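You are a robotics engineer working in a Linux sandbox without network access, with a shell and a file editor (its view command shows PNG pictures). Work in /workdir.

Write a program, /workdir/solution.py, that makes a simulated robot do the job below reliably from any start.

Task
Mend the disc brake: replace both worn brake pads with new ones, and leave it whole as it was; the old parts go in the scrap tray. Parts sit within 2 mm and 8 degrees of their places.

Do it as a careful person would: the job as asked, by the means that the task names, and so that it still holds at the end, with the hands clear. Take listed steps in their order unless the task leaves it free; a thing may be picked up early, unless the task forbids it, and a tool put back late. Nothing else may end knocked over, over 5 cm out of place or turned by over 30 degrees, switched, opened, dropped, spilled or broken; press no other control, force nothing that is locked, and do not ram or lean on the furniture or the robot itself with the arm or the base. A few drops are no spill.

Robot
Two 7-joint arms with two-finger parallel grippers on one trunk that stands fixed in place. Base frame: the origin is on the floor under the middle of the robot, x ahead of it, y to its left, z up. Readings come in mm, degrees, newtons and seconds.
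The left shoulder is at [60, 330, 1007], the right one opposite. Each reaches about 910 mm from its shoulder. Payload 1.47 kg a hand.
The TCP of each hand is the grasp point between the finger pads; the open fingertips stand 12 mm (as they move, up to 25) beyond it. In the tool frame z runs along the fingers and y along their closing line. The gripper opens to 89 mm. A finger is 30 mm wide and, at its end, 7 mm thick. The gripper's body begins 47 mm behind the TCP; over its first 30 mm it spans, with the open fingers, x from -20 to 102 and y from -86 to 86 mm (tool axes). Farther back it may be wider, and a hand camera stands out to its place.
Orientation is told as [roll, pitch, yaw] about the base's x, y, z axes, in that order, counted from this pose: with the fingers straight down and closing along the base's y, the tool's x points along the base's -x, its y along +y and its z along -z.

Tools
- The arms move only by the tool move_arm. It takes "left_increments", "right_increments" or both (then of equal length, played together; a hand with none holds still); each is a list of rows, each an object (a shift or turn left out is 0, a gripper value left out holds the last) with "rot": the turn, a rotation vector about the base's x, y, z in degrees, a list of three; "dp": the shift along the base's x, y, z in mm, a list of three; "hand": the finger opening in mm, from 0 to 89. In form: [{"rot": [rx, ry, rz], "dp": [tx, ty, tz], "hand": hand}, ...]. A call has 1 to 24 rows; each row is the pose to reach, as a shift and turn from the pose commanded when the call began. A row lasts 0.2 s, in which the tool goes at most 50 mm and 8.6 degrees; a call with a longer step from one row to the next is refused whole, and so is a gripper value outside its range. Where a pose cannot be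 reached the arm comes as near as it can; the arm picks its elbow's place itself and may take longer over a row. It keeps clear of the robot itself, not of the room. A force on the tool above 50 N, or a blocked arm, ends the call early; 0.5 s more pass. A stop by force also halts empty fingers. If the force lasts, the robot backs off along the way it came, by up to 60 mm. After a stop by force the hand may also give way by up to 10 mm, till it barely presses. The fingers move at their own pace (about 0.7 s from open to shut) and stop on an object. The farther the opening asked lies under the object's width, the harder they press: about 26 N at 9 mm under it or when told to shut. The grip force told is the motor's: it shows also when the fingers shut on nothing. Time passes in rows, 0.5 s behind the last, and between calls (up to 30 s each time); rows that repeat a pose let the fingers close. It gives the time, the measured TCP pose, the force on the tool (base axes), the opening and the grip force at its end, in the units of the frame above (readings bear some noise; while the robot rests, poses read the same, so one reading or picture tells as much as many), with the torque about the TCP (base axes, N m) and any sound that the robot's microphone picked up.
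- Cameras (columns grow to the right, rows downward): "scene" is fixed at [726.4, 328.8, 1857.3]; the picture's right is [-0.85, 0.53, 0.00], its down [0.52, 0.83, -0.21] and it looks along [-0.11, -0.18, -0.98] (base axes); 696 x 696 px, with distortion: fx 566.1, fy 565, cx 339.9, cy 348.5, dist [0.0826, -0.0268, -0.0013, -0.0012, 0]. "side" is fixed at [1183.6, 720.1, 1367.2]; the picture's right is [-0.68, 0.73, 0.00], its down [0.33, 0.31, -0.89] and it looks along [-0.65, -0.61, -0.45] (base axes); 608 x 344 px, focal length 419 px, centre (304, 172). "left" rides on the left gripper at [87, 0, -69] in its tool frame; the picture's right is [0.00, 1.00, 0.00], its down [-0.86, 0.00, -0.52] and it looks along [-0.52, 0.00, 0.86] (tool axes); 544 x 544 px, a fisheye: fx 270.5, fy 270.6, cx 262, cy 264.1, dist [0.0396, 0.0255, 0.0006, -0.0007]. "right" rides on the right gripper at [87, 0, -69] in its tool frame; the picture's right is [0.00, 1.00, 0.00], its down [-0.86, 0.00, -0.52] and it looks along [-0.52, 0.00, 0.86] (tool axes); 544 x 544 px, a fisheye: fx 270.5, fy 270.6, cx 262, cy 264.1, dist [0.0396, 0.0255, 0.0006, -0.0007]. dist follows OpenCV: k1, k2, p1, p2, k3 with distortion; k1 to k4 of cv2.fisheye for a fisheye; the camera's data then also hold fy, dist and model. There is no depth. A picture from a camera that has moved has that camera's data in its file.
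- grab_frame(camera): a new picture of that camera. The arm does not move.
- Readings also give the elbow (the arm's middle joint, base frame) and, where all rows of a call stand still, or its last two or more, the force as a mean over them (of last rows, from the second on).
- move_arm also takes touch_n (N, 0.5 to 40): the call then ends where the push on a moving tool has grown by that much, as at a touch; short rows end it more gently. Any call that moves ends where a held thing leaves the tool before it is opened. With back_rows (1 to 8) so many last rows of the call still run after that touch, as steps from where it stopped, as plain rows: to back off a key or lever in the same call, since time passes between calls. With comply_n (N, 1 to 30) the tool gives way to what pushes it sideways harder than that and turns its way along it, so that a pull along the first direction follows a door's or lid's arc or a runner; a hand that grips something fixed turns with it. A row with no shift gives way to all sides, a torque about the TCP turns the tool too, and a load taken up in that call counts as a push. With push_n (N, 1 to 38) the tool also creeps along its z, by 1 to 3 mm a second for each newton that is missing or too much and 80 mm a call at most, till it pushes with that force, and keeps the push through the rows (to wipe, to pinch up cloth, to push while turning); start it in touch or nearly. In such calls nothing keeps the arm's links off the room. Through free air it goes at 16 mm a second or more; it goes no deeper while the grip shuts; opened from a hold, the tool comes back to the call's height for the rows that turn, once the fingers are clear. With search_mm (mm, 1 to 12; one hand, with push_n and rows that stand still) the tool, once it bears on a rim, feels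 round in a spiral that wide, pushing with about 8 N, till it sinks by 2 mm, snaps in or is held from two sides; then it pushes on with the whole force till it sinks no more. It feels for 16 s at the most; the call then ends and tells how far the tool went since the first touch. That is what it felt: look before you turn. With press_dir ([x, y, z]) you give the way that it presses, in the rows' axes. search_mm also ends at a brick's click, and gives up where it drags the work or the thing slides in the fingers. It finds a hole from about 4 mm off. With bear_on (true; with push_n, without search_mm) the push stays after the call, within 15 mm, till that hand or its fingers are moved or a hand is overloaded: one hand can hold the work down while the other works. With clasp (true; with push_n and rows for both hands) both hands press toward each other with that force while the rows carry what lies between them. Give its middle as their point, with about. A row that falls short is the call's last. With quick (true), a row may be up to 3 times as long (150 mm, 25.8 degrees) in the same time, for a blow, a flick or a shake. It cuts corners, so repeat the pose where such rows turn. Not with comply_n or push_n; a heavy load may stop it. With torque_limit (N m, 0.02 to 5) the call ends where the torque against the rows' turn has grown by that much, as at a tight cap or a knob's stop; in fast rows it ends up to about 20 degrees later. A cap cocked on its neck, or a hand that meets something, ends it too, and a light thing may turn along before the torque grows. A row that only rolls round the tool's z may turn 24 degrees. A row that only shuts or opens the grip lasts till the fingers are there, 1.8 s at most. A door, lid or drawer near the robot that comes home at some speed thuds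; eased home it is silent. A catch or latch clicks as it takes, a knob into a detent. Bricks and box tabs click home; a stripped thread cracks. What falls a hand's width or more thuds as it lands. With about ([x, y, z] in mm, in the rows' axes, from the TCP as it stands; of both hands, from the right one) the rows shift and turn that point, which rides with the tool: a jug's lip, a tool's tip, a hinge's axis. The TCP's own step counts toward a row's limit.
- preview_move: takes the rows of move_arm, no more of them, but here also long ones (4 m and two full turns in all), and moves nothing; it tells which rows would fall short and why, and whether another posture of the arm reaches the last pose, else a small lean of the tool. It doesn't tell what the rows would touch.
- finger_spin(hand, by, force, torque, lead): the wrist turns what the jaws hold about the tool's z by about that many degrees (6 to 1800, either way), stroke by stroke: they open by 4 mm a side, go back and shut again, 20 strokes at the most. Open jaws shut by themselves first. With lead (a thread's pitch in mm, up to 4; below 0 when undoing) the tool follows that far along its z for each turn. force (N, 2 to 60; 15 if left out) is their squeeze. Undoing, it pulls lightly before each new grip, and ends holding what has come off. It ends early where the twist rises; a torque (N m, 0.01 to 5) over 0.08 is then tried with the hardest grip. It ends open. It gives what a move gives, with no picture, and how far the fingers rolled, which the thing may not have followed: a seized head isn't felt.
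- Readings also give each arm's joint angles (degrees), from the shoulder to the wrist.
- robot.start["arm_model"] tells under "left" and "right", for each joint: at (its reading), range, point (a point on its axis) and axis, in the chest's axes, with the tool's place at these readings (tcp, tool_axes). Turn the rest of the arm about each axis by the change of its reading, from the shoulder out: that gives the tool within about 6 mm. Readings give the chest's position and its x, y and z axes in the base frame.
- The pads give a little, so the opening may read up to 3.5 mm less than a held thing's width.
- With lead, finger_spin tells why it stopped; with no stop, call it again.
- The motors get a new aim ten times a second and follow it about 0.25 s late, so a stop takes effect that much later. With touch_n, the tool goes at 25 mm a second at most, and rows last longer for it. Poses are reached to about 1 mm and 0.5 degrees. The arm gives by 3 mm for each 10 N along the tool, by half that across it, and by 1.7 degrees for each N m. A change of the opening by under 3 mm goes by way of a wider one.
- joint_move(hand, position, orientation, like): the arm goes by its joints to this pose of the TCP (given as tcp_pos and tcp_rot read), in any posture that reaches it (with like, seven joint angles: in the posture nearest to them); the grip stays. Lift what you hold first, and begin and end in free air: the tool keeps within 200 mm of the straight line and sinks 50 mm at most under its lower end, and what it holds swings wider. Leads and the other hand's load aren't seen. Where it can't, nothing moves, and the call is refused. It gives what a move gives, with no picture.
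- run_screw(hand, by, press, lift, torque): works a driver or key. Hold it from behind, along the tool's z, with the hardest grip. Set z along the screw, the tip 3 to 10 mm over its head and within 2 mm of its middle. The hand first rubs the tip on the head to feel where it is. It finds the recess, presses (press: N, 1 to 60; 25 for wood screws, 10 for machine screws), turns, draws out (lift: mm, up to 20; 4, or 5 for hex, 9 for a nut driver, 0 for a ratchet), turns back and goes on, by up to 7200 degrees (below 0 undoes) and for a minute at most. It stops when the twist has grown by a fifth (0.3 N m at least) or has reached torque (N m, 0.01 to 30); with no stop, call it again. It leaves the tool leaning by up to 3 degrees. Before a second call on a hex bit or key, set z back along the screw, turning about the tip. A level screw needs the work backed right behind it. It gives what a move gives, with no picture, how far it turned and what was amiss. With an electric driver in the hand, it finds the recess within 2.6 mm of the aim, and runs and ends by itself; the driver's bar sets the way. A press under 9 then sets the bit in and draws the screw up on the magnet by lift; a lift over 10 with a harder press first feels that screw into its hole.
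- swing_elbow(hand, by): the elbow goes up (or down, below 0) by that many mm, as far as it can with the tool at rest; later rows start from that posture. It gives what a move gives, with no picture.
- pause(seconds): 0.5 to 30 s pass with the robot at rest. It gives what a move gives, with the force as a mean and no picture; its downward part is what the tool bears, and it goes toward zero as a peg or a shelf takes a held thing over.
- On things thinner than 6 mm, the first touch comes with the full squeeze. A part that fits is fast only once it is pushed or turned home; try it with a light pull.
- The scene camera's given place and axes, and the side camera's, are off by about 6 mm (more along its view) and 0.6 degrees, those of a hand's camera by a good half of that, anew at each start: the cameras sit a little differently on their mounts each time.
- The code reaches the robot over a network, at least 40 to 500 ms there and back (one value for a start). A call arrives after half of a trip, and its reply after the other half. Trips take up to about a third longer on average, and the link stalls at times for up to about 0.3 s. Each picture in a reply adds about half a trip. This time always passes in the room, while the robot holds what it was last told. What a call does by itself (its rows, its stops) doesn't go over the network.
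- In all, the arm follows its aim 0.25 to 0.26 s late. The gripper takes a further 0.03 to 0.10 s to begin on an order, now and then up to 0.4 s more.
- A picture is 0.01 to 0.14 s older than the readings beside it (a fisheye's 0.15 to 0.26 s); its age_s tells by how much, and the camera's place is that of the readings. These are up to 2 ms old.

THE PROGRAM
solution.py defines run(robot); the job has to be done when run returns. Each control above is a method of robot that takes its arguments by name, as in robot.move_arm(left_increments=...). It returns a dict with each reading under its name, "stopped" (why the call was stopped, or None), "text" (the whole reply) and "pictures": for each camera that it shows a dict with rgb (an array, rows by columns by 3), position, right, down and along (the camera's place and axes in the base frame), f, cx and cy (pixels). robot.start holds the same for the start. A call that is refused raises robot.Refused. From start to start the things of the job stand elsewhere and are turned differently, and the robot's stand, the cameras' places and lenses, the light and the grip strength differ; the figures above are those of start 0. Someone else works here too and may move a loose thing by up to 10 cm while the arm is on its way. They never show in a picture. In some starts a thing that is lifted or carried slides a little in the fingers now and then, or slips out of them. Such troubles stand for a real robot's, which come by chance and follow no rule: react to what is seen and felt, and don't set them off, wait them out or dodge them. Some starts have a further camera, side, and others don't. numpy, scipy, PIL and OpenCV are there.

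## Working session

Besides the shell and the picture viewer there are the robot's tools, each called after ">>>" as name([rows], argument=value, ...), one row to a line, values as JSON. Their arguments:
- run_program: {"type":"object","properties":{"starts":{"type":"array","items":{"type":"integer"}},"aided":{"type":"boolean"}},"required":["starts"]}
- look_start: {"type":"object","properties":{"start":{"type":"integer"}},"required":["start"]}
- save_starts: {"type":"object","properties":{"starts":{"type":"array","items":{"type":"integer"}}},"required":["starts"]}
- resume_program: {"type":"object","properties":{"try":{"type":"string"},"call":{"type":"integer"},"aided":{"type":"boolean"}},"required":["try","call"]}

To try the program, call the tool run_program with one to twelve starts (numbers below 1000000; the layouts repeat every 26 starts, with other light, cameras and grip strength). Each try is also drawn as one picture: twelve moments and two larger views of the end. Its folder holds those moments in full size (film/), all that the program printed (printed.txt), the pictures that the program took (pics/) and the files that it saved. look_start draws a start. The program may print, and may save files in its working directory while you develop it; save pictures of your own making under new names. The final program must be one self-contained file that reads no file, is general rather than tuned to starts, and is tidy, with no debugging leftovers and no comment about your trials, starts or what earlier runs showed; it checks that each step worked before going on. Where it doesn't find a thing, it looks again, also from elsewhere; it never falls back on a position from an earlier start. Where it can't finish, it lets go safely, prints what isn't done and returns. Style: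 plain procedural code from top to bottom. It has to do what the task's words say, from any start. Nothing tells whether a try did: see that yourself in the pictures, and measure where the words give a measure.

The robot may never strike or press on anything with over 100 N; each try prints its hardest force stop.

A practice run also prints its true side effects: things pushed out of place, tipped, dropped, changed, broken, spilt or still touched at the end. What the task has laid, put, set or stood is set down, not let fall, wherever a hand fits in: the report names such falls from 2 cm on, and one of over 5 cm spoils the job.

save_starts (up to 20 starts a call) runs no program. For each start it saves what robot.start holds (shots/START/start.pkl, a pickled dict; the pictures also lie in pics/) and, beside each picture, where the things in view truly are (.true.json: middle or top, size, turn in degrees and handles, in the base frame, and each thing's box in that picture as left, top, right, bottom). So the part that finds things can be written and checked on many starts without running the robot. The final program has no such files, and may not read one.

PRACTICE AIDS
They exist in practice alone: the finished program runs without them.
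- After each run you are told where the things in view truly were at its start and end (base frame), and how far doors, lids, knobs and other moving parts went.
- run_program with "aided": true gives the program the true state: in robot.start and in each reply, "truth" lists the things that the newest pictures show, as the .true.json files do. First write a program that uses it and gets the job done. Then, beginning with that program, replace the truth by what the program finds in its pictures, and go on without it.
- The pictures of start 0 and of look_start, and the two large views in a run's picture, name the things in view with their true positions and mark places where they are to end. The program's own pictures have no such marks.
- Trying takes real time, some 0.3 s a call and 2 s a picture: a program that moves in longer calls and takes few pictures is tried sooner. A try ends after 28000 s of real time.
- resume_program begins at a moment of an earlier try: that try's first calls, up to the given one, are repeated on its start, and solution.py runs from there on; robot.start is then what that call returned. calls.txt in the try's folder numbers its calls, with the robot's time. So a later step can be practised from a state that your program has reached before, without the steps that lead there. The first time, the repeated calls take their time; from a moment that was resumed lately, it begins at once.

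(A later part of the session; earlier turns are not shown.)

```bash
cd /workdir; cat src/j_handle.py src/k_run.py
```

```text
# ---------------------------------------------------------------- handling a part

def look_over(points):
    """Fresh views of the bench round the points, from the fixed camera and from high above."""
    views = []
    for point in points:
        views.append(look(point[None], (400, 470, 540), views))
    return views + [take_picture("scene")]


def tray_has_moved(view):
    """Whether the view shows bare bench where the tray should be."""
    points = carry(world["tray"], spots(8, (-50, 50, -35, 35, 6, 6)))
    pixels = project(view, points)
    in_the_way = join(surroundings(["tray"]), placed(view["tool"], load_of(view["camera"])))
    shown = inside(view, pixels) * sample(view["free"], pixels) * ~hidden(points, eye_pose(view)[:3, 3], grown(in_the_way, 3))
    return shown @ sample(colour_map(view, "wood"), pixels) > 0.1 * shown.sum() + 3


def follow_tray():
    """Find the tray anew; what lay in it has gone along."""
    before, contents = world["tray"], [name for name in world["parts"] if seat_of(name)["place"] == "tray"]
    look_round(["tray"], [take_picture("scene")])
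    move = max(world["tray"] @ EITHER_WAY @ inverse(before), key=lambda move: move[0, 0])
    world["parts"].update({name: move @ world["parts"][name] for name in contents})


def take_in(name, pose):
    """Note the part's pose as it was seen, but for what its seat or the bench settles better than pictures do."""
    world["parts"][name] = pose
    world["unsure"].discard(name)
    seat, head = seat_of(name), PARTS[name]["grips"][0, :3, 3]
    if abs(seat.get("rise", np.inf)) < 2.5:
        x, y, _ = (carry(inverse(seat["home"]) @ pose, head) - head) * (seat["place"] == "rack")
        world["parts"][name] = seat["home"] @ (shift(x) if name == "pin" else shift(0, y) @ turn(Y, np.degrees(x / head[2])))
    x, y, _ = carry(pose, middle_of(name))
    for rest in lying(name, shift(x, y, world["bench"]), PARTS[name]["rests"], np.degrees(np.arctan2(-pose[0, 1], pose[1, 1]))):
        offset, twist = difference(pose, rest)
        if length(offset) < 2 and length(twist) < 3:
            world["parts"][name] = rest


def find(name):
    """Take a close look at the part: where it is thought to be, or else wherever its colour shows.

    The farther a thing lies from where the part should be, the better it has to fit.
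    """
    known, rejected, overview = name in world["parts"], [], world["survey"]
    centre = near = carry(world["parts"][name], middle_of(name)) if known else world["rack"][:3, 3]
    for search in range(6):
        if search % 2:
            overview = look_over(carry(world["brake"], [[-60, -110, 0], [60, 0, 0], [-60, 90, 0]]))
        if search or not known:
            near = likeliest_place(name, overview, centre, 380, rejected)
        if near is None:
            continue
        views = []
        for _ in range(3):
            if not attempt(lambda: views.append(look(near + spots(12, (-18, 18, -18, 18, 0, 8)), (130, 170, 220), views, [name]))):
                break
        if any(tray_has_moved(view) for view in views):
            follow_tray()
        spot, fits = likeliest_place(name, views, near, 28), [(None, 0)]
        while spot is not None and len(fits) < 5 and fits[-1][1] < 0.75:
            fits.append(locate(name, views, spot))
            spot = carry(fits[-1][0], middle_of(name)) if fits[-1][1] > 0.2 else spot
        pose, quality = max(fits, key=lambda fit: fit[1])
        if quality > 0.33 + known * max(length(near - centre) - 120, 0) / 600:
            return take_in(name, pose)
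        rejected.append(near)
    raise Trouble("the %s is nowhere to be seen" % name)


def gripping(hand):
    grasp = world[hand]["grasp"]
    return grasp["width"] - 4.5 < opening_of(hand) < grasp["opening"] - 4 and world["readings"][hand + "_gripper_force"] > 8


def let_go(hand):
    """Open the fingers; what they held is taken to be where they are, till it has been looked at."""
    name, grasp = world[hand]["holds"], world[hand]["grasp"]
    world["parts"][name] = tool_pose(hand) @ inverse(grasp["tool"])
    world["unsure"].add(name)
    world[hand]["holds"] = None
    set_opening(hand, grasp["opening"])


def withdraw(hand, poses, force):
    """Go back from a seat to free air. A part that sticks at three tries, or slips, is left behind."""
    for pose in poses[1:]:
        for pull in range(6):
            if slide(hand, pose, step=3 if pull else 5, rest=0, touch_n=force + 2 * pull):
                break
            if world[hand]["holds"] and (pull == 2 or not gripping(hand)):
                let_go(hand)
        else:
            raise Trouble("the %s hand is caught" % hand)


def take(name, way):
    """Grip the part and bring it to free air."""
    hand, grasp, (home, start, hover) = way["hand"], way["grasp"].copy(), way["poses"]
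    use(hand)
    set_opening(hand, grasp["opening"])
    travel(hand, way["joints"], hover)
    world["unsure"].add(name)
    if way["seat"]["place"] != "brake" and shows(name, picture_at_rest(hand), world["parts"][name]) < -0.15:
        raise Trouble("the %s is no longer where it was" % name)
    if slide(hand, start, step=4, rest=0, touch_n=3):
        slide(hand, home, step=2, touch_n=3)
    offset, twist = difference(np.eye(4), inverse(home) @ tool_pose(hand))
    if length(offset) < 2:
        grasp["tool"] = grasp["tool"] @ nudge(np.append(offset, twist) * [1, 0, 1, 0, 1, 0])
        world[hand].update(holds=name, grasp=grasp, tries=0)
        world["snapped"] = False
        set_opening(hand, max(grasp["width"] - 12, 0))
        if not gripping(hand):
            let_go(hand)
    withdraw(hand, way["poses"], 20 if way["seat"]["place"] == "brake" else 10)
    if world[hand]["holds"] != name or not gripping(hand):
        raise Trouble("the %s did not come away in the fingers" % name)
    world["unsure"].discard(name)


def measure_hold(hand, view):
    """See whether the part has plainly slid in the fingers, and if so take its new place there. Returns how far it went."""
    name, grasp = world[hand]["holds"], world[hand]["grasp"]
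    pivot, pose = view["tool"] @ shift(0, 0, tip_length(grasp["width"]) - 5), view["tool"] @ inverse(grasp["tool"])
    slid = pivot @ nudge(slip_seen(name, view, pivot, inverse(pivot) @ pose) * [1, 0, 1, 0, 1, 0]) @ inverse(pivot) @ pose
    ends = [PARTS[name]["lead"], PARTS[name]["grips"][0, :3, 3]]
    moved = carry(slid, ends) - carry(pose, ends)
    if length(np.cross(moved, unit(carry(pose, ends) - eye_pose(view)[:3, 3]))).max() < 1.2:
        return 0.0
    grasp["tool"] = inverse(slid) @ view["tool"]
    return length(moved).max()


def feel_in(hand, home, seat):
    """Bring the held part home; where it meets a rim, lift it a little and try beside that. True once it is in.

    The arm ends each move a little off its aim, so the middle of the search is tried again and again. Only a part that has
    entered is pushed firmly: it may rub, and the pin has to line up the holes and snap into its catch.
    """
    def shortfall():
        return (tool_pose(hand)[:3, 3] - home[:3, 3]) @ axis

    axis, grid = unit(seat["out"]), combinations(range(-4, 5), (0, -1, 1) if seat["steps"][1].any() else (0,)).T
    pattern = grid[np.argsort(length(grid * [1, 1.8]), kind="stable")] @ seat["steps"]
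    pattern = np.concatenate([pattern[:1], pattern[:3], pattern[:19]])
    centre, tried, deepest, short = np.zeros(3), 0, np.inf, length(seat["out"])
    for _ in range(45):
        beside = centre + pattern[tried]
        if deepest < np.inf:
            slide(hand, shift(*2.5 * axis) @ world[hand]["aim"], rest=0)
            slide(hand, shift(*beside + axis * (short + 2.5)) @ home, rest=1, touch_n=6)
        slide(hand, shift(*beside - 2.5 * axis) @ home, step=1.2, touch_n=min(3.5 + tried / 4, 8))
        if shortfall() < seat["entered"] and gripping(hand) and (shortfall() > 1.3 or seat["place"] == "brake"):
            slide(hand, shift(*beside - seat["push"] / 4 * axis) @ home, step=1.2, touch_n=seat["push"] * min(0.6 + tried / 20, 1))
        short = shortfall()
        if short < 1.3 or not gripping(hand):
            return gripping(hand)
        if short < deepest - 1.5 < np.inf:
            centre, tried = (beside + tool_pose(hand)[:3, 3] - home[:3, 3] - short * axis) / 2, 0
        tried, deepest = tried + 1, min(short, deepest)
        if tried == len(pattern) or (short < 4 and tried > 3):
            break
    return short < 4


def put(name, way):
    """Carry the held part to its seat, set it in, let go and leave."""
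    hand, seat = way["hand"], way["seat"]
    world[hand]["tries"] += 1
    travel(hand, way["joints"], way["poses"][2])
    view = picture_at_rest(hand)
    if not gripping(hand):
        raise Trouble("the %s has slipped out" % name)
    if seat["place"] == "tray" and tray_has_moved(view):
        follow_tray()
        raise Trouble("the tray is no longer where it was")
    if measure_hold(hand, view) > 5:
        raise Trouble("the %s has slid in the fingers" % name)
    poses = seat["pose"] @ world[hand]["grasp"]["tool"] @ inverse(way["poses"][0]) @ way["poses"]
    down = slide(hand, poses[1], step=4, rest=0, touch_n=3)
    if down and seat["steps"] is not None:
        down = feel_in(hand, poses[0], seat)
    elif down:
        down = not slide(hand, shift(0, 0, -15) @ poses[0], step=1.2, touch_n=2.5) and tool_pose(hand)[2, 3] < poses[0][2, 3] + 7
    if down or not gripping(hand):
        let_go(hand)
    withdraw(hand, poses, 20)
    if not down:
        raise Trouble("the %s did not go into its place" % name)
    if seat["place"] == "brake" and shows(name, picture_at_rest(hand), seat["pose"]) > 0:
        take_in(name, seat["pose"])


def drag(name, first, last):
    """Set the shut fingers lightly on the part and draw it along to where there is room to grip it."""
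    hand, poses = first["hand"], first["poses"]
    use(hand)
    set_opening(hand, 0)
    travel(hand, first["joints"], poses[2])
    world["unsure"].add(name)
    touched = slide(hand, poses[1], step=4, rest=0, touch_n=3) and not slide(hand, shift(0, 0, -8) @ poses[0], step=1.2, touch_n=2)
    sunk = shift(0, 0, tool_pose(hand)[2, 3] - poses[0][2, 3])
    if touched and slide(hand, sunk @ last["poses"][0], step=3, push_n=4, press_dir=[0, 0, -1]):
        poses, world[hand]["aim"], world["parts"][name] = last["poses"], tool_pose(hand), last["seat"]["path"][10]
    withdraw(hand, poses, 10)
    set_opening(hand, 40)
    if poses is first["poses"]:
        raise Trouble("the %s could not be dragged" % name)


def is_in(name, place):
    """Whether the part was seen to be in the place; the pin must also have been heard to snap into the brake."""
    if holder_of(name) or name in world["unsure"] or ((name, place) == ("pin", "brake") and not world["snapped"]):
        return False
    seat = seat_of(name)
    return seat["place"] == place and seat.get("rise", 0) < 2.5


def bring(name, place):
    """Move the part, by as many transfers as it takes, till it is seen to be in the place."""
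    setbacks = 0
    for _ in range(16):
        if name in world["unsure"]:
            find(name)
        if is_in(name, place):
            return
        if setbacks > 6:
            break
        taking, putting = next_transfer(name, place, min(setbacks, 3))
        if "path" in putting["seat"]:
            attempt(drag, name, taking, putting)
            setbacks += 1
        elif not ((taking is None or attempt(take, name, taking)) and attempt(put, name, putting)):
            setbacks += 1
            world["readings"] = world["robot"].pause(seconds=1)
            if holder_of(name) and not gripping(holder_of(name)):
                let_go(holder_of(name))
    raise Trouble("the %s could not be brought to the %s" % (name, place))


# ---------------------------------------------------------------- the job

def search_brake(views):
    """Find the brake roughly: in the first views, or else with the arms out of the way and from the hands."""
    for hand in HANDS:
        rise = world["bench"] + TALLEST + 60 - tool_pose(hand)[2, 3]
        if rise > 0:
            slide(hand, shift(0, 0, rise) @ tool_pose(hand))
    for hand, x, y in [("right", 520, -100), ("right", 480, -420), ("left", 520, 100), ("left", 480, 420), (None, 0, 0)]:
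        brake = find_brake(views)[0]
        if brake is not None:
            return set_brake(brake)
        if hand:
            use(hand)
            views += [look_at(hand, np.array([[x, y, world["bench"]]]), (480, 540, 600)), take_picture("scene")]
    raise Trouble("the brake is nowhere to be seen")


def survey(views):
    """Find the fixtures, choose the working hand, and gauge its camera on the bolts of brake and rack."""
    search_brake(views)
    spans = {hand: length(world["brake"][:3, 3] - world[hand]["points"][0]) - 15 * (hand == "right") for hand in HANDS}
    use("right" if spans["right"] < 620 else min(spans, key=spans.get))
    views = views + [take_picture("scene")]
    overview = look_round(FINDERS, views)
    world["surveyed"] = True
    brake = find_brake(views + overview)[0]
    if brake is not None:
        set_brake(brake)
    world["survey"] = overview + gauge(world["hand"])
    seat_old_parts()
    world["tray"] = next(pose for pose in (find_tray(world["survey"])[0], world["tray"]) if pose is not None)


def prepare(robot):
    """Look the bench over, and put new pads away that lie where the pin and the spacer are to wait."""
    survey(wake(robot))
    for name in NEW_PADS:
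        find(name)
    waiting = join(*[placed(fixture_seats(name, "rack")[0]["pose"], part_boxes(name)) for name in ("pin", "spacer")])
    for name in NEW_PADS:
        if clearance(placed(world["parts"][name][None], part_boxes(name)), waiting)[0] < 14:
            attempt(bring, name, "rack")
            set_down(world["hand"])


def set_down(hand):
    """Be rid of what the hand holds: in the rack, on the bench, or else on whatever is below."""
    name = world[hand]["holds"]
    for place in ("rack", "bench", "bench"):
        if world[hand]["holds"]:
            attempt(lambda: put(name, next_transfer(name, place, 1)[1]))
    if world[hand]["holds"]:
        above = world[hand]["aim"]
        slide(hand, shift(0, 0, world["bench"] - above[2, 3]) @ above, step=4, touch_n=3)
        let_go(hand)
        slide(hand, above, step=4, touch_n=10)


def work_through(steps):
    """Take the steps in turn and strike off those that are done. If one new pad can't be fitted yet, the other goes first."""
    failures = 0
    while steps and failures < 4:
        if attempt(bring, *steps[0]):
            steps.pop(0)
            continue
        failures += 1
        set_down(world["hand"])
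        world["unsure"].add(steps[0][0])
        if {name for name, _ in steps[:2]} == set(NEW_PADS):
            steps[:2] = steps[1::-1]


def leave():
    """Set down whatever is held, and take the hand away from the bench."""
    hand = world["hand"]
    set_down(hand)
    for _ in range(3):
        if attempt(stand_by, hand):
            break
        slide(hand, shift(0, 0, 40) @ world[hand]["aim"], step=5, touch_n=8)


def run(robot):
    steps = [("pin", "rack"), ("spacer", "rack"), *[(name, "tray") for name in WORN_PADS],
             *[(name, "brake") for name in NEW_PADS], ("spacer", "brake"), ("pin", "brake")]
    if attempt(prepare, robot):
        attempt(work_through, steps)
    attempt(leave)
    if steps:
        print("Not done:", ", ".join("%s to the %s" % step for step in steps))
    else:
        print("The brake has its new pads, and the worn ones are in the scrap tray.")
```

```bash
cd /workdir; cat src/a_geometry.py src/b_shapes.py src/c_arm.py
```

```text
"""Mend the disc brake: pin and spacer out, worn pads to the scrap tray, new pads, spacer and pin in.

Lengths are mm, angles degrees, forces newtons. A pose is a 4x4 matrix. A box is a pose whose last
row holds its half sizes; every solid is a stack of boxes.
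"""
import itertools

import cv2
import numpy as np
from scipy.ndimage import gaussian_filter
from scipy.optimize import least_squares
from scipy.sparse.csgraph import dijkstra
from scipy.spatial.transform import Rotation

X, Y, Z = np.eye(3)
HANDS = ("left", "right")
world = {}


class Trouble(Exception):
    """A step did not work."""


def attempt(action, *arguments):
    """Do something that may fail, and tell if it does. True if it worked."""
    try:
        action(*arguments)
    except Exception as trouble:
        print("Setback:", trouble)
        return False
    return True


# ---------------------------------------------------------------- poses and boxes

def shift(x, y=0.0, z=0.0):
    poses = np.tile(np.eye(4), np.broadcast(x, y, z).shape + (1, 1))
    poses[..., 0, 3], poses[..., 1, 3], poses[..., 2, 3] = x, y, z
    return poses


def turn(axis, degrees=1.0):
    vectors = np.radians(np.asarray(degrees, float))[..., None] * np.asarray(axis, float)
    poses = np.tile(np.eye(4), (vectors.size // 3, 1, 1))
    poses[:, :3, :3] = Rotation.from_rotvec(vectors.reshape(-1, 3)).as_matrix()
    return poses.reshape(vectors.shape[:-1] + (4, 4))


def nudge(values):
    """Pose from three shifts and a rotation vector."""
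    values = np.asarray(values, float)
    return shift(values[..., 0], values[..., 1], values[..., 2]) @ turn(values[..., 3:6])


def inverse(poses):
    return np.linalg.inv(poses)


def carry(pose, points):
    return np.asarray(points, float) @ np.swapaxes(pose[..., :3, :3], -1, -2) + (
        pose[:3, 3] if pose.ndim == 2 else pose[..., None, :3, 3])


def difference(first, second):
    """Shift and rotation vector, in base axes, that lead from the first pose to the second."""
    rotation = second[..., :3, :3] @ np.swapaxes(first[..., :3, :3], -1, -2)
    vector = Rotation.from_matrix(rotation.reshape(-1, 3, 3)).as_rotvec(degrees=True)
    return second[..., :3, 3] - first[..., :3, 3], vector.reshape(rotation.shape[:-1])


def length(vectors):
    return np.linalg.norm(vectors, axis=-1)


def unit(vectors):
    return vectors / (length(vectors)[..., None] + 1e-12)


def combinations(*choices):
    """One array for each list of choices, running through all their combinations."""
    return np.array(list(itertools.product(*choices)), float).T


def solid(*spans):
    """Boxes from rows of (x0, x1, y0, y1, z0, z1)."""
    spans = np.array(spans, float).reshape(-1, 3, 2)
    boxes = shift(*spans.mean(2).T)
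    boxes[:, 3, :3] = np.abs(spans[..., 1] - spans[..., 0]) / 2
    return boxes


def placed(poses, boxes):
    moved = np.empty(np.broadcast_shapes(poses[..., None, :, :].shape, boxes.shape))
    moved[..., :3, :] = poses[..., None, :3, :3] @ boxes[..., :3, :]
    moved[..., :3, 3] += poses[..., None, :3, 3]
    moved[..., 3, :] = boxes[..., 3, :]
    return moved


def grown(boxes, margin):
    boxes = boxes.copy()
    boxes[..., 3, :3] += margin
    return boxes


def heights(boxes):
    """The lowest and the highest level of each box."""
    spread = (np.abs(boxes[..., 2, :3]) * boxes[..., 3, :3]).sum(-1)
    return boxes[..., 2, 3] - spread, boxes[..., 2, 3] + spread


def join(*solids):
    return np.concatenate([np.empty((0, 4, 4)), *solids])


def clearance(moving, fixed, enough=30.0):
    """Least gap between each of the moving solids and the fixed one, by separating axes."""
    gaps = np.full(len(moving), float(enough))
    local = np.einsum("nkc,mca->nkma", moving[..., :3, 3], fixed[:, :3, :3], optimize=True)
    local -= np.einsum("mc,mca->ma", fixed[:, :3, 3], fixed[:, :3, :3])
    apart = length(np.maximum(np.abs(local) - fixed[:, 3, :3], 0))
    n, k, m = np.nonzero(apart < length(moving[..., 3, :3])[..., None] + enough)
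    t, ha, hb = local[n, k, m], fixed[m, 3, :3], moving[n, k, 3, :3]
    R = np.swapaxes(fixed[m, :3, :3], 1, 2) @ moving[n, k, :3, :3]
    A = np.abs(R)
    best = (np.abs(t) - ha - (A * hb[:, None]).sum(2)).max(1)
    best = np.maximum(best, (np.abs((t[..., None] * R).sum(1)) - hb - (A * ha[..., None]).sum(1)).max(1))
    near = best < enough
    n, t, ha, hb, R, A, best = (a[near] for a in (n, t, ha, hb, R, A, best))
    one, two = [1, 2, 0], [2, 0, 1]
    across = (np.abs(t[:, two, None] * R[:, one] - t[:, one, None] * R[:, two])
              - ha[:, one, None] * A[:, two] - ha[:, two, None] * A[:, one]
              - hb[:, None, one] * A[:, :, two] - hb[:, None, two] * A[:, :, one])
    across = np.where(A < 0.999, across / np.sqrt(np.maximum(1 - R * R, 1e-6)), -np.inf)
    np.minimum.at(gaps, n, np.maximum(best, across.max((1, 2), initial=-np.inf)))
    return gaps


def trace(origins, directions, boxes):
    """Where each ray enters and leaves each box, in lengths of its direction."""
    enter, leave = -np.inf, np.inf
    for k in range(3):
        axis, half = boxes[:, :3, k], boxes[:, 3, k]
        start = origins @ axis.T - (boxes[:, :3, 3] * axis).sum(1)
        rate = 1 / (directions @ axis.T + 1e-9)
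        middle, spread = -start * rate, half * np.abs(rate)
        enter, leave = np.maximum(enter, middle - spread), np.minimum(leave, middle + spread)
    return enter, leave


def hidden(points, eye, boxes):
    enter, leave = trace(points, eye - points, grown(boxes, -0.15))
    return ((enter < leave) & (leave > 0) & (enter < 1)).any(-1)


# ---------------------------------------------------------------- what the things look like
# The brake's x is the way the pin goes in.

def rod(start, end, radius):
    return join(*placed(turn(X, [0, 45, 90, 135]), solid((start, end, -radius, radius, -0.41 * radius, 0.41 * radius))))


def spots(spacing, *spans):
    """Points spread evenly through the spans."""
    points = []
    for span in np.array(spans, float).reshape(-1, 3, 2):
        counts = np.maximum(np.round((span[:, 1] - span[:, 0]) / spacing), 1)
        points.append(combinations(*[low + (np.arange(n) + 0.5) / n * (high - low) for (low, high), n in zip(span, counts)]).T)
    return np.concatenate(points)


def pattern(*patches):
    """Points and their colours from pairs of a colour and its points."""
    return (np.concatenate([points for _, points in patches]),
            np.concatenate([np.tile(np.log(np.array(colour) + 8.0), (len(points), 1)) for colour, points in patches]))


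def around(x, y, width):
    return [(-x - width, x + width, y, y + width, 0, 0), (-x - width, x + width, -y - width, -y, 0, 0),
            (x, x + width, -y, y, 0, 0), (-x - width, -x, -y, y, 0, 0)]


BENCH_HEIGHT = 820.0
TALLEST, CLUTTER = 275.0, 32.0
WOOD, GREY, RED, NAVY = (190, 155, 110), (100, 100, 105), (210, 50, 45), (55, 75, 115)
YELLOW, GREEN, PAPER, WHITE = (195, 150, 30), (35, 85, 30), (195, 180, 160), (235, 230, 225)

STAND = join(*placed(shift(0.0, np.array([-40, 40])) @ turn(Y, -90), rod(8, 70, 8.5)), solid((-35, 35, -65, 65, 0, 8)))
CALIPER = solid((6.5, 20.5, -27.5, 27.5, 63, 88), (-20.5, -6.5, -27.5, 27.5, 63, 88), (-9, 9, 17.5, 50, 63, 88),
                (-9, 9, -50, -17.5, 63, 88), (6.5, 18, -5.7, 5.7, 88, 101), (-18, -6.5, -5.7, 5.7, 88, 101))
BRAKE = join(STAND, CALIPER)
RACK = solid((-154, 24, -44, 44, 0, 8),
             (-90, -86, -19.5, 19.5, 8, 19), (-81.2, -77.2, -19.5, 19.5, 8, 23.2),
             (-46, -42, -19.5, 19.5, 8, 19), (-37.2, -33.2, -19.5, 19.5, 8, 23.2),
             (-1, 3, -17.6, 17.6, 8, 27), (6.6, 10.6, -17.6, 17.6, 8, 27),
             (-142, -136.3, -11.7, 11.7, 8, 16.4), (-142, -136.3, 6.3, 11.7, 15, 18.2), (-142, -136.3, -11.7, -6.3, 15, 18.2),
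             (-120, -114.3, -11.7, 11.7, 8, 19.8), (-120, -114.3, 2.4, 8, 19, 22.4), (-120, -114.3, -8, -2.4, 19, 22.4))
RACK_BESIDE_BRAKE = shift(0.0, -125.0)
BOLTS = {"brake": combinations((-27, 27), (-57, 57), [8.3]).T, "rack": combinations((-147, 17), (-37, 37), [8.3]).T}
TRAY = solid((-55, 55, -40, 40, 0, 4), (-55, 55, 37, 40, 0, 30), (-55, 55, -40, -37, 0, 30),
             (52, 55, -40, 40, 0, 30), (-55, -52, -40, 40, 0, 30))
TRAY_LOOKS = solid((-55, 55, -37, 37, 0, 30), (-52, 52, -40, 40, 0, 30))
BOARD = shift(0.0, 0.0, 3.0) @ turn(X, -30)
LEAFLET = join(placed(BOARD, solid((-218, 218, -8, 14, 0, 312))), solid((-215, 215, -5, 198, 0, 5), (-160, 160, 110, 198, 0, 190)))
BOTTLE = placed(turn(Y, -90), join(rod(0, 165, 44), rod(165, 228, 68)))
FURNITURE = {"brake": BRAKE, "rack": RACK, "tray": TRAY, "leaflet": LEAFLET, "bottle": BOTTLE}
TRUNK = solid((-130, 140, -420, 420, -400, -262), (-80, 20, -45, 45, -262, 600))

BRAKE_PATTERN = pattern((RED, spots(6, (-6, 6, -13, 13, 126, 126))), (NAVY, spots(10, (-33, 33, -62, 62, 8, 8))),
                        (WOOD, spots(12, (-50, -38, -68, 80, 0, 0), (38, 50, -68, 80, 0, 0), (-38, 38, 68, 80, 0, 0))))
RACK_PATTERN = pattern((GREY, spots(10, *around(75, 30, 10)) + [-65, -125, 8]), (WOOD, spots(10, *around(93, 48, 10)) + [-65, -125, 0]))
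TRAY_PATTERN = pattern((YELLOW, spots(10, (-52, 52, -37, 37, 4, 4), *np.array(around(50, 35, 4)) + [0, 0, 0, 0, 28, 28])),
                       (WOOD, spots(10, *around(60, 45, 12))))
BOTTLE_PATTERN = pattern((GREEN, spots(8, (-14, 14, -14, 14, 84, 124), (-8, 8, -8, 8, 124, 150))), (YELLOW, spots(5, (-7, 7, -7, 7, 166, 176))),
                         (WHITE, spots(6, (-9, 9, -9, 9, 198, 220))), (PAPER, spots(16, *around(45, 45, 16)) + [0, 0, 110]))
DRAWINGS = [(-190, -78, 160, 200), (-168, -100, 200, 250), (-52, 52, 20, 55), (-32, 32, 55, 122), (72, 195, 30, 97),
            (-35, 35, 150, 175), (-20, 20, 175, 232), (100, 168, 148, 172), (113, 155, 172, 232),
            (-175, -95, 20, 48), (-160, -108, 48, 100)]
SHEET = spots(16, (-208, 208, 0, 0, 0, 296))
INK = np.array([(SHEET[:, 0] > a) & (SHEET[:, 0] < b) & (SHEET[:, 2] > c) & (SHEET[:, 2] < d) for a, b, c, d in DRAWINGS])
LEAFLET_PATTERN = pattern(((35, 42, 58), carry(BOARD, SHEET[INK[:5].any(0)])), ((105, 105, 108), carry(BOARD, SHEET[INK[5:].any(0)])),
                          (PAPER, carry(BOARD, SHEET[~INK.any(0)])))


BITES = (1, 2.4, 4, 6, 8, 10.5, 13)


def pad(colour, thickness, clear):
    plate, head, lining = (0, 1.6, -17, 17, 0, 33), (0, 11.5, -17, 17, 32, 42), (-thickness, 1, -14.5, 14.5, 1.5, 17.5)
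    fins = [(0, 11.5, y - 1, y + 1, 32, 42) for y in np.linspace(-16, 16, 8)]
    grips = join(solid(head), placed(turn(X, 90), solid(*[(2.5, 11.5, 32, 42, y - 6, y + 6) for y in (0, -10, 10)])),
                 placed(turn(Z, -90), solid((-11, 11, 0, 11.5, 32, 42))), solid((0, 1.6, -17, 17, 18, 30), (-1, 1.6, -17, 17, 4, 16)),
                 placed(turn(X, 90), solid((-1, 1.6, 0, 42, -8, 8))))
    return dict(kind="pad", colour=colour, coloured=2, grain=2.5, clear=clear, grips=grips, bites=BITES, lead=(0, 0, 0), rests=(-95, 72),
                boxes=solid(plate, head, lining), looks=grown(solid(plate, lining, (0, 2.4, -17, 17, 32, 42), *fins), -0.15))


# For each part: the first few of its boxes have its colour, which is sampled by the grain; looks is the shape whose edges
# are fitted, and clear the score of a good fit; grips are the blocks that the fingers may take across their y, the best
# first, and bites how far past a block's middle they may reach; lead is the point that goes in first, and rests are the leans about y at which the part lies still.
PARTS = {"first new pad": pad("blue", 2.4, 0.65), "second new pad": pad("blue", 2.4, 0.65),
         "first worn pad": pad("brown", 1.0, 0.5), "second worn pad": pad("brown", 1.0, 0.5),
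         "spacer": dict(kind="spacer", colour="red", coloured=2, grain=2.0, clear=0.6, bites=BITES, lead=(0, 0, 0), rests=(-82, 82),
                        boxes=solid((-1.4, 1.4, -13.6, 13.6, 0, 39), (-7, 7, -14, 14, 38, 52)),
                        looks=solid((-1.4, 1.4, -13.6, 13.6, 0.6, 39), *[(-x, x, -y, y, 37.8, 51.7) for x, y in ((6.6, 11.5), (4.6, 13.6))]),
                        grips=join(solid((-6, 6, -14, 14, 39, 51)), placed(turn(Z, 90), solid((-11, 11, -7, 7, 39, 51))))),
         "pin": dict(kind="pin", colour="yellow", coloured=4, grain=1.5, clear=0.5, bites=(3.1, 4.4), lead=(33, 0, 0), rests=(0, 6),
                     boxes=join(rod(-11.6, 0, 5.2), solid((0, 35, -1.9, 1.9, -1.9, 1.9))),
                     looks=join(rod(-11.3, 0, 5.25), rod(-1, 35, 1.05)), grips=solid((-12, 0, -5.5, 5.5, -2.4, 2.4)))}
NEW_PADS, WORN_PADS = list(PARTS)[:2], list(PARTS)[2:4]

# For each fixture and kind of part: the seated poses, the way out of them, the steps in which to feel for the opening,
# the distance from home at which the part has surely entered, and the hardest push that it may get from there on.
EITHER_WAY = turn(Z, [0, 180])
SEATS = {("brake", "pad"): (EITHER_WAY @ shift(4.2, 0, 70), 45 * Z, (0.6 * X, 0.8 * Y), 16, 12),
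         ("brake", "spacer"): (EITHER_WAY @ shift(0, 0, 74), 42 * Z, (0.6 * X, 0.8 * Y), 15, 12),
         ("brake", "pin"): (shift([-17.5], 0, 95), -40 * X, (0.6 * Z, 0.7 * Y), 30, 22),
         ("rack", "pad"): (join(*[shift(x, 0, 8.3) @ EITHER_WAY @ shift(0.4) for x in (-83.6, -39.6)]), 20 * Z, (0.6 * X, 0 * Y), 8, 8),
         ("rack", "spacer"): (shift(4.8, 0, 8.1) @ EITHER_WAY, 24 * Z, (0.6 * X, 0 * Y), 15, 8),
         ("rack", "pin"): (shift([-133], 0, 22.1), 10 * Z, (0.7 * Y, 0 * X), 0, 0)}

# ---------------------------------------------------------------- the arms

def tip_length(opening):
    """How far the fingertips stand beyond the TCP."""
    return np.sqrt(55.0 ** 2 - (opening / 2 - 9) ** 2) - 29.7


def gripper(opening, widest=0.0):
    """The hand in the tool frame, fingers first, with the room that they sweep when they open to widest."""
    tip, inner, outer = tip_length(opening), opening / 2, max(opening, widest) / 2
    finger = [(12.5, 7, tip - 11, tip), (15, 7, tip - 11, tip - 2.5), (15, 13, tip - 40, tip - 11), (15, 15, -47, tip - 40)]
    knuckle = placed(shift(0, outer + 22, tip - 65.5) @ turn(X, -38), solid((-7, 7, -24, 24, -16, 16)))
    return join(solid(*[(-x, x, side * inner, side * (outer + y), z0, z1) for x, y, z0, z1 in finger for side in (-1, 1)]),
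                *placed(EITHER_WAY, knuckle),
                solid((-20, 27, -52, 52, -62, -46), (-29, 32, -53, 53, -90, -62), (-38, 38, -52, 52, -160, -90),
                      (-48, 48, -48, 48, -300, -150), (-58, -28, -20, 20, -120, -79),
                      (70, 111, -22, 22, -97, -60), (34, 85, -16, 16, -125, -85)))


def link(start, end, across, half_width, half_depth, overhang):
    along = unit(end - start)
    across = unit(across - along * (across @ along))
    box = shift(*(start + end) / 2)
    box[:3, :3] = np.stack([along, across, np.cross(along, across)], 1)
    box[3, :3] = length(end - start) / 2 + overhang, half_width, half_depth
    return box


def build_arm(model, chest):
    points, axes = carry(chest, model["point"]), unit(np.array(model["axis"]) @ chest[:3, :3].T)
    twists = np.zeros((7, 4, 4))
    twists[:, :3, :3] = np.cross(np.eye(3), axes[:, None])
    twists[:, :3, 3] = np.cross(points, axes)
    tool = shift(*model["tcp"])
    tool[:3, :3] = Rotation.from_matrix(np.array(model["tool_axes"]).T).as_matrix()
    tool = chest @ tool
    shoulder, elbow, wrist = points[[1, 3, 5]]
    forearm, bend = axes[4] * ((wrist - elbow) @ axes[4]), wrist + 27 * np.sign(shoulder[1]) * axes[5]
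    links = np.array([link(shoulder, elbow, axes[3], 105, 70, 50), link(wrist - forearm, wrist - forearm / 2, axes[3], 85, 60, 50),
                      link(bend - forearm / 2, bend, axes[5], 78, 48, 22), link(bend, bend + forearm / 99, axes[5], 78, 24, 44)])
    limits = np.array(model["range"]) + [10, -10]
    limits[3] = 37, 160
    return dict(at=np.array(model["at"]), limits=limits, points=points, axes=axes,
                twists=twists, tool=tool, links=links, mount=np.zeros(6), gauged=False, holds=None)


def link_frames(hand, joints):
    arm = world[hand]
    angles = np.radians(joints - arm["at"])[..., None, None]
    frames = np.eye(4) + np.sin(angles) * arm["twists"] + (1 - np.cos(angles)) * (arm["twists"] @ arm["twists"])
    for i in range(1, 7):
        frames[:, i] = frames[:, i - 1] @ frames[:, i]
    return frames


def tool_at(hand, joints):
    return link_frames(hand, joints)[:, 6] @ world[hand]["tool"]


def arm_boxes(hand, joints):
    frames = link_frames(hand, joints)[:, [2, 3, 4, 4]]
    return placed(frames, world[hand]["links"][:, None])[:, :, 0]


def solve(hand, targets, joints, steps, level_elbow=0):
    """Joint angles for the targets, by least change from those given, and whether each is reached within limits.

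    During the first level_elbow steps the elbow is drawn up over the line from shoulder to wrist.
    """
    arm, joints = world[hand], np.array(joints, float)
    for step in range(steps + 1):
        frames = link_frames(hand, joints)
        tools = frames[:, 6] @ arm["tool"]
        offset, twist = difference(tools, targets)
        error = np.hstack([offset, 200 * np.radians(twist)])
        if step == steps:
            break
        axes = (frames[..., :3, :3] @ arm["axes"][..., None])[..., 0]
        points = (frames[..., :3, :3] @ arm["points"][..., None])[..., 0] + frames[..., :3, 3]
        rates = np.concatenate([np.cross(axes, tools[:, None, :3, 3] - points), 200 * axes], 2)
        wish = -np.radians(joints) * np.eye(7)[2] * (step < level_elbow)
        error -= (wish[..., None] * rates).sum(1)
        gram = np.swapaxes(rates, 1, 2) @ rates + 60 * np.eye(6)
        change = np.degrees(wish + (rates @ np.linalg.solve(gram, error[..., None]))[..., 0])
        joints += change * np.minimum(1, 25 / (np.abs(change).max(1, keepdims=True) + 1e-9))
        if step < level_elbow:
            joints[:, 6] = (joints[:, 6] + 180) % 360 - 180
    return joints, (length(error) < 0.5) & (limit_margin(hand, joints) > 0)


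def limit_margin(hand, joints):
    low, high = world[hand]["limits"].T
    return np.minimum(joints - low, high - joints).min(1)


def postures(hand, targets):
    """The elbow-up posture for each tool pose, and whether there is one."""
    arm = world[hand]
    to_wrist = carry(targets, [[0, 0, -247]])[:, 0] - arm["points"][0]
    joints = np.tile([0.0, 10, 0, 90, 0, 70, 0], (len(targets), 1))
    joints[:, 0] = np.degrees(np.arctan2(to_wrist[:, 1], to_wrist[:, 0])) * np.sign(arm["axes"][0, 2])
    frames = link_frames(hand, joints)[:, 6]
    joints[:, 6] = (difference(frames @ arm["tool"], targets)[1] * (frames[:, :3, :3] @ arm["axes"][6])).sum(1)
    joints, reached = solve(hand, targets, joints, 16, level_elbow=12)
    return joints, reached & (np.abs(joints[:, 2]) < 45) & (np.abs(joints[:, 4]) < 130)


def arm_clearance(hand, joints, load, fixed, enough=30.0):
    """Least gap between the fixed solid and the arm with the load, which is given in the tool frame."""
    return clearance(np.concatenate([arm_boxes(hand, joints), placed(tool_at(hand, joints), load)], 1), fixed, enough)
```

```bash
cd /workdir; cat src/d_move.py src/e_pictures.py
```

```text
# ---------------------------------------------------------------- moving

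DOWNWARD = np.diag([-1.0, 1.0, -1.0, 1.0])
FREE_AIR = 10.0


def tool_pose(hand):
    pose = shift(*world["readings"][hand + "_tcp_pos"])
    pose[:3, :3] = Rotation.from_euler("xyz", world["readings"][hand + "_tcp_rot"], degrees=True).as_matrix()
    return pose @ DOWNWARD


def opening_of(hand):
    return world["readings"][hand + "_gripper_width"]


def joints_of(hand):
    return np.array(world["readings"][hand + "_joint angles"], float)


def whole_arm(hand):
    return join(arm_boxes(hand, joints_of(hand)[None])[0], placed(tool_pose(hand), gripper(opening_of(hand))))


def part_boxes(name):
    return PARTS[name]["boxes"]


def holder_of(name):
    return next((hand for hand in HANDS if world[hand]["holds"] == name), None)


def surroundings(without=()):
    """Everything that is known to be on the bench, and the bench itself."""
    things = [placed(world[name], boxes) for name, boxes in FURNITURE.items()
              if world.get(name) is not None and name not in without]
    things += [placed(pose, part_boxes(name)) for name, pose in world["parts"].items()
               if name not in without and not holder_of(name)]
    return join(solid((-2000, 2000, -2000, 2000, 0, world["bench"])), *things)


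def no_go(without=()):
    """What a travelling arm keeps clear of: the known things, the trunk, and the layer in which unknown things may lie."""
    layer = solid((200, 2000, -2000, 2000, 0, world["bench"] + (CLUTTER if world["surveyed"] else TALLEST)))
    return join(surroundings(without), placed(world["chest"], TRUNK), layer)


def other_hand(hand):
    return HANDS[1 - HANDS.index(hand)]


def obstacles(hand):
    return join(no_go(), grown(whole_arm(other_hand(hand)), 25))


def load_of(hand):
    """The hand and what it holds, in the tool frame."""
    name = world[hand]["holds"]
    return join(gripper(opening_of(hand)), placed(inverse(world[hand]["grasp"]["tool"]), part_boxes(name)) if name else join())


def slide(hand, target, step=25.0, opening=None, rest=2, **options):
    """Move the tool straight to the target, step mm a row, and rest there. True if nothing stopped it."""
    while True:
        start = world[hand]["aim"]
        offset, twist = difference(start, target)
        count = int(max(1, np.ceil(length(offset) / step), np.ceil(length(twist) / 5)))
        shares = (np.minimum(np.arange(1, count + rest + 1), count) / count)[:24]
        rows = [{"dp": (share * offset).tolist(), "rot": (share * twist).tolist()} for share in shares]
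        if opening is not None:
            rows = [dict(row, hand=float(opening)) for row in rows]
        world["readings"] = world["robot"].move_arm(**{hand + "_increments": rows}, **options)
        world["snapped"] |= "snap" in world["readings"]["text"]
        stopped, share = world["readings"]["stopped"], shares[-1]
        if stopped:
            share = np.clip(difference(start, tool_pose(hand))[0] @ offset / (offset @ offset + 1e-9), 0, share)
        world[hand]["aim"] = shift(*start[:3, 3] + share * offset) @ turn(share * twist) @ shift(*-start[:3, 3]) @ start
        if stopped and "row's line" not in stopped:
            world[hand]["aim"] = tool_pose(hand)
        if stopped or share == 1:
            return not stopped


def set_opening(hand, opening):
    slide(hand, world[hand]["aim"], opening=opening, rest=1)


def hop_is_free(hand, start, end, load, fences, bow):
    joints = np.linspace(start, end, int(np.abs(end - start) @ [0.9, 0.9, 0.5, 0.7, 0.4, 0.4, 0.2]) + 3)
    path = tool_at(hand, joints)[:, :3, 3]
    if length(path - np.linspace(path[0], path[-1], len(path))).max() > bow or path[:, 2].min() < min(path[[0, -1], 2]) - 30:
        return False
    return all(arm_clearance(hand, some, load, fixed, FREE_AIR + 1).min() >= margin
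               for some in (joints[::5], joints) for fixed, margin in fences)


def off_work_area(points):
    """How far the points lie beyond the fixtures toward the bench's near edges."""
    return length(np.maximum([-140, -160] - carry(inverse(world["brake"]), points)[:, :2], 0))


def route(hand, goal, bow=120):
    """Postures that lead to the goal posture through free air, low and within bow of straight lines; or None.

    What is close at the start or the goal may come no closer. A load is kept over the bench round the fixtures, as far as it can be.
    """
    start, load, fixed = joints_of(hand), load_of(hand), obstacles(hand)
    gaps = np.array([arm_clearance(hand, np.array([start, goal]), load, box[None]).min() for box in fixed]) - 1.5
    fences = [(fixed[gaps >= FREE_AIR], FREE_AIR)] + [(box[None], gap) for box, gap in zip(fixed, gaps) if gap < FREE_AIR]
    share, rise, inward, sideways = combinations((0, 0.33, 0.67, 1), (0, 25, 55, 100, 160, 230, 300), (0, 90), (0, -90, 90))
    seeds = start + share[:, None] * (goal - start)
    tools = tool_at(hand, seeds)
    outward = unit((tools[:, :3, 3] - world[hand]["points"][0]) * [1, 1, 0])
    offsets = rise[:, None] * Z - inward[:, None] * outward + sideways[:, None] * np.cross(Z, outward)
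    vias, reached = solve(hand, shift(*offsets.T) @ tools, seeds, 10)
    nodes = np.vstack([start, goal, vias[reached & (arm_clearance(hand, vias, load, fixed) > FREE_AIR + 3)]])
    places = tool_at(hand, nodes)[:, :3, 3]
    costs = length(places[:, None] - places) + np.abs(nodes[:, None] - nodes).max(2) / 2 + 60
    if world[hand]["holds"]:
        costs += 3 * off_work_area(places)
    free = set()
    for _ in range(1500):
        before = dijkstra(costs, indices=1, return_predecessors=True)[1]
        if before[0] < 0:
            break
        path = [0]
        while path[-1] != 1:
            path.append(before[path[-1]])
        for a, b in zip(path, path[1:]):
            if (a, b) not in free and not hop_is_free(hand, nodes[a], nodes[b], load, fences, bow):
                costs[a, b] = costs[b, a] = np.inf
                break
            free.add((a, b))
        else:
            return nodes[path[1:]]
    return None


def hop(hand, joints, aim=None, halvings=3):
    """Go straight to the posture by the joints; a long or refused move is made in halves."""
    start, aim = joints_of(hand), tool_at(hand, joints[None])[0] if aim is None else aim
    angles = Rotation.from_matrix((aim @ DOWNWARD)[:3, :3]).as_euler("xyz", degrees=True)
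    if np.abs(joints - start).max() < 160:
        try:
            reply = world["readings"] = world["robot"].joint_move(hand=hand, position=aim[:3, 3].tolist(),
                                                                  orientation=angles.tolist(), like=joints.tolist())
            world[hand]["aim"] = tool_pose(hand) if reply["stopped"] else aim
            if reply["stopped"]:
                raise Trouble("the %s arm was stopped on its way: %s" % (hand, reply["stopped"]))
            return
        except world["robot"].Refused as refusal:
            if halvings <= 0:
                raise Trouble("the %s arm refused a move: %s" % (hand, refusal))
    hop(hand, (start + joints) / 2, None, halvings - 1)
    hop(hand, joints, aim, halvings - 1)


def travel(hand, goal, pose=None):
    """Bring the arm to the goal posture, whose tool pose may be given more exactly."""
    path = route(hand, goal, 35) if world[hand]["holds"] else None
    path = route(hand, goal) if path is None else path
    if path is None:
        raise Trouble("there is no free way for the %s arm" % hand)
    for joints in path[:-1]:
        hop(hand, joints)
    hop(hand, goal, pose)


def stand_by(hand):
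    """Bring the hand up beside its shoulder, out of the other's way."""
    side = np.sign(world[hand]["points"][0, 1])
    pose = shift(*world[hand]["points"][0] + [230, 110 * side, 0]) @ turn(Z, 60 * side) @ DOWNWARD
    pose[2, 3] = world["bench"] + TALLEST + 100
    travel(hand, postures(hand, pose[None])[0][0])


# ---------------------------------------------------------------- pictures

def make_view(camera, picture):
    place = carry(tool_pose(camera), world[camera]["lens"]) if camera in HANDS else picture["position"]
    view = dict(picture, camera=camera, given=shift(*place))
    axes = np.stack([picture["right"], picture["down"], picture["along"]], 1)
    view["given"][:3, :3] = Rotation.from_matrix(axes).as_matrix()
    view["focal"] = np.array([picture["f"], picture.get("fy", picture["f"])])
    view["centre"] = np.array([picture["cx"], picture["cy"]])
    view["tone"] = 16 * np.sqrt(picture["rgb"].astype(np.float32))
    view["log"] = np.log(cv2.GaussianBlur(picture["rgb"].astype(np.float32), (0, 0), 0.7) + 8)
    view["robot"] = join(*[placed(tool_pose(hand), gripper(opening_of(hand))[:11]) if hand == camera else whole_arm(hand)
                           for hand in HANDS])
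    rows, columns = picture["rgb"].shape[:2]
    grid = combinations(range(2, rows, 4), range(2, columns, 4)).T[:, ::-1]
    free = ~covers(view, grid, view["robot"]) & (rays(view, grid) @ view["given"][:3, 2] > 0.42)
    view["free"] = cv2.resize(np.uint8(free).reshape(len(range(2, rows, 4)), -1), (columns, rows), interpolation=cv2.INTER_NEAREST)
    return view


def take_picture(camera):
    return make_view(camera, world["robot"].grab_frame(camera=camera)["pictures"][camera])


def eye_pose(view, mount=None):
    if view["camera"] not in HANDS:
        return view["given"]
    return view["given"] @ nudge(world[view["camera"]]["mount"] if mount is None else mount)


def fisheye_radius(view, angle):
    return angle * np.polyval([*view["dist"][::-1], 1], angle ** 2)


def distorted(view, flat):
    k1, k2, p1, p2, k3 = view.get("dist", np.zeros(5))
    square = (flat ** 2).sum(-1, keepdims=True)
    return flat * (np.polyval([k3, k2, k1, 1], square) + 2 * (flat @ [p2, p1])[..., None]) + square * [p2, p1]


def project(view, points, mount=None):
    """Pixels of points; those outside the lens's field land far off the picture."""
    local = carry(inverse(eye_pose(view, mount)), points)
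    radius = length(local[..., :2])[..., None] + 1e-9
    angle = np.arctan2(radius, local[..., 2:])
    if view.get("model") == "fisheye":
        flat = local[..., :2] / radius * fisheye_radius(view, angle)
    else:
        flat = np.where(angle < 1.05, distorted(view, local[..., :2] / radius * np.tan(np.minimum(angle, 1.05))), 99.0)
    return flat * view["focal"] + view["centre"]


def rays(view, pixels):
    flat = (np.asarray(pixels, float) - view["centre"]) / view["focal"]
    if view.get("model") == "fisheye":
        table = np.linspace(0, 1.5, 1500)
        angle = np.interp(length(flat), fisheye_radius(view, table), table)[:, None]
        local = np.hstack([unit(flat) * np.sin(angle), np.cos(angle)])
    else:
        straight = flat
        for _ in range(6):
            straight = straight + flat - distorted(view, straight)
        local = unit(np.hstack([straight, np.ones((len(flat), 1))]))
    return local @ eye_pose(view)[:3, :3].T


def on_level(view, pixels, height):
    """Where the pixels' rays meet a level plane."""
    eye, directions = eye_pose(view)[:3, 3], rays(view, pixels)
    return eye + directions * (height - eye[2]) / np.minimum(directions[:, 2:], -1e-3)


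def inside(view, pixels, border=4):
    return ((pixels > border) & (pixels < np.array(view["rgb"].shape[1::-1]) - 1 - border)).all(-1)


def sample(image, pixels, how=cv2.INTER_LINEAR):
    count = pixels.size // 2
    table = np.resize(pixels.astype(np.float32), (count // 256 + 1, 256, 2)) if count else np.zeros((1, 1, 2), np.float32)
    values = cv2.remap(image, table, None, how, borderMode=cv2.BORDER_REPLICATE)
    return values.reshape((-1,) + image.shape[2:])[:count].reshape(pixels.shape[:-1] + image.shape[2:])


def box_points(boxes, index, where):
    chosen = boxes[index]
    return (chosen[:, :3, :3] @ (where * chosen[:, 3, :3])[..., None])[..., 0] + chosen[:, :3, 3]


def outer_edges(boxes):
    """Spots along the solid's outer edges: their box, their place in it (-1 to 1) and the edge's axis."""
    index, where, axes = [], [], []
    for k, axis, corner in itertools.product(range(len(boxes)), range(3), itertools.product((-1, 1), repeat=2)):
        count = int(np.clip(boxes[k, 3, axis] * 1.3, 1, 14))
        for along in ((np.arange(count) + 0.5) / count - 0.5) * 1.6:
            index.append(k)
            where.append(np.insert(np.array(corner, float), axis, along))
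            axes.append(axis)
    index, where, axes = np.array(index), np.array(where), np.array(axes)
    outer = np.ones(len(index), bool)
    for side in (1, 2):
        step = 0.3 * np.eye(3)[(axes + side) % 3] - 0.2 * np.eye(3)[(axes - side) % 3]
        beside = box_points(boxes, index, where * (1 + step / boxes[index, 3, :3]))
        local = np.einsum("nmc,mca->nma", beside[:, None] - boxes[:, :3, 3], boxes[:, :3, :3])
        outer &= ~(np.abs(local) < boxes[:, 3, :3]).all(2).any(1)
    return index[outer], where[outer], axes[outer]


def covers(view, pixels, boxes):
    enter, leave = trace(eye_pose(view)[:3, 3], rays(view, pixels), boxes)
    return ((enter < leave) & (leave > 0)).any(1)


def outline(view, boxes, points, directions, others):
    """Which of the edge spots lie in sight on the solid's outline, with their pixels and normals."""
    pixels = project(view, points)
    normals = unit(project(view, points + 0.2 * directions) - pixels)[:, ::-1] * [-1, 1]
    shown = inside(view, pixels) & ~hidden(points, eye_pose(view)[:3, 3], join(boxes, others, view["robot"]))
    shown &= covers(view, pixels + 0.3 * normals, boxes) != covers(view, pixels - 0.3 * normals, boxes)
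    return np.nonzero(shown)[0], pixels[shown], normals[shown]


def find_edges(view, pixels, normals, reach):
    """The picture's edge within reach of each pixel along its normal, and whether there is one."""
    tangents = normals[:, ::-1] * [-1, 1]
    offsets = np.arange(-reach - 1, reach + 1.01, 0.25)
    lines = pixels[:, None] + normals[:, None] * offsets[:, None]
    profile = sum(sample(view["tone"], lines + side * tangents[:, None], cv2.INTER_CUBIC) for side in (-1, 0, 1)) / 3
    slope, offsets = length(profile[:, 4:] - profile[:, :-4]), offsets[2:-2]
    best = (slope * np.exp(-0.5 * (offsets / reach) ** 2)).argmax(1)
    peak = slope[np.arange(len(best)), best]
    weights = np.maximum(slope - 0.6 * peak[:, None], 0) * (np.abs(offsets - offsets[best, None]) < 1.3)
    offset = (weights @ offsets) / (weights.sum(1) + 1e-9)
    return pixels + normals * offset[:, None], (peak > 7) & (best > 0) & (best < len(offsets) - 1)


def fit_edges(views, model, values, stiffness, others, reaches=(4, 3, 2, 1.5, 1.5)):
    """Adjust values, each drawn to zero by its stiffness, till the edges of the boxes model(values) lie on those in the pictures.

    Returns the values and the share of the edges in view that were met.
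    """
    index, where, axes = outer_edges(model(values))
    for reach in reaches:
        boxes, errors, rates, in_view = model(values), [], [], 0
        points = box_points(boxes, index, where)
        varied = np.array([box_points(model(values + step), index, where) for step in 0.1 * np.eye(len(values))])
        for view in views:
            shown, pixels, normals = outline(view, boxes, points, boxes[index, :3, axes], others)
            edges, found = find_edges(view, pixels, normals, reach)
            errors.append(((pixels - edges) * normals).sum(1)[found])
            rates.append(((project(view, varied[:, shown]) - pixels) * normals).sum(2)[:, found] / 0.1)
            in_view += len(shown)
        errors, rates, change = np.concatenate(errors), np.hstack(rates), np.zeros(len(values))
        for _ in range(10):
            weighted = rates / (1 + (4 * (errors + change @ rates) / reach) ** 2)
            change = -np.linalg.solve(weighted @ rates.T + np.diag(stiffness), weighted @ errors + stiffness * values)
        values = values + change
    return values, (np.abs(errors + change @ rates) < 0.6).sum() / max(in_view, 40)
```

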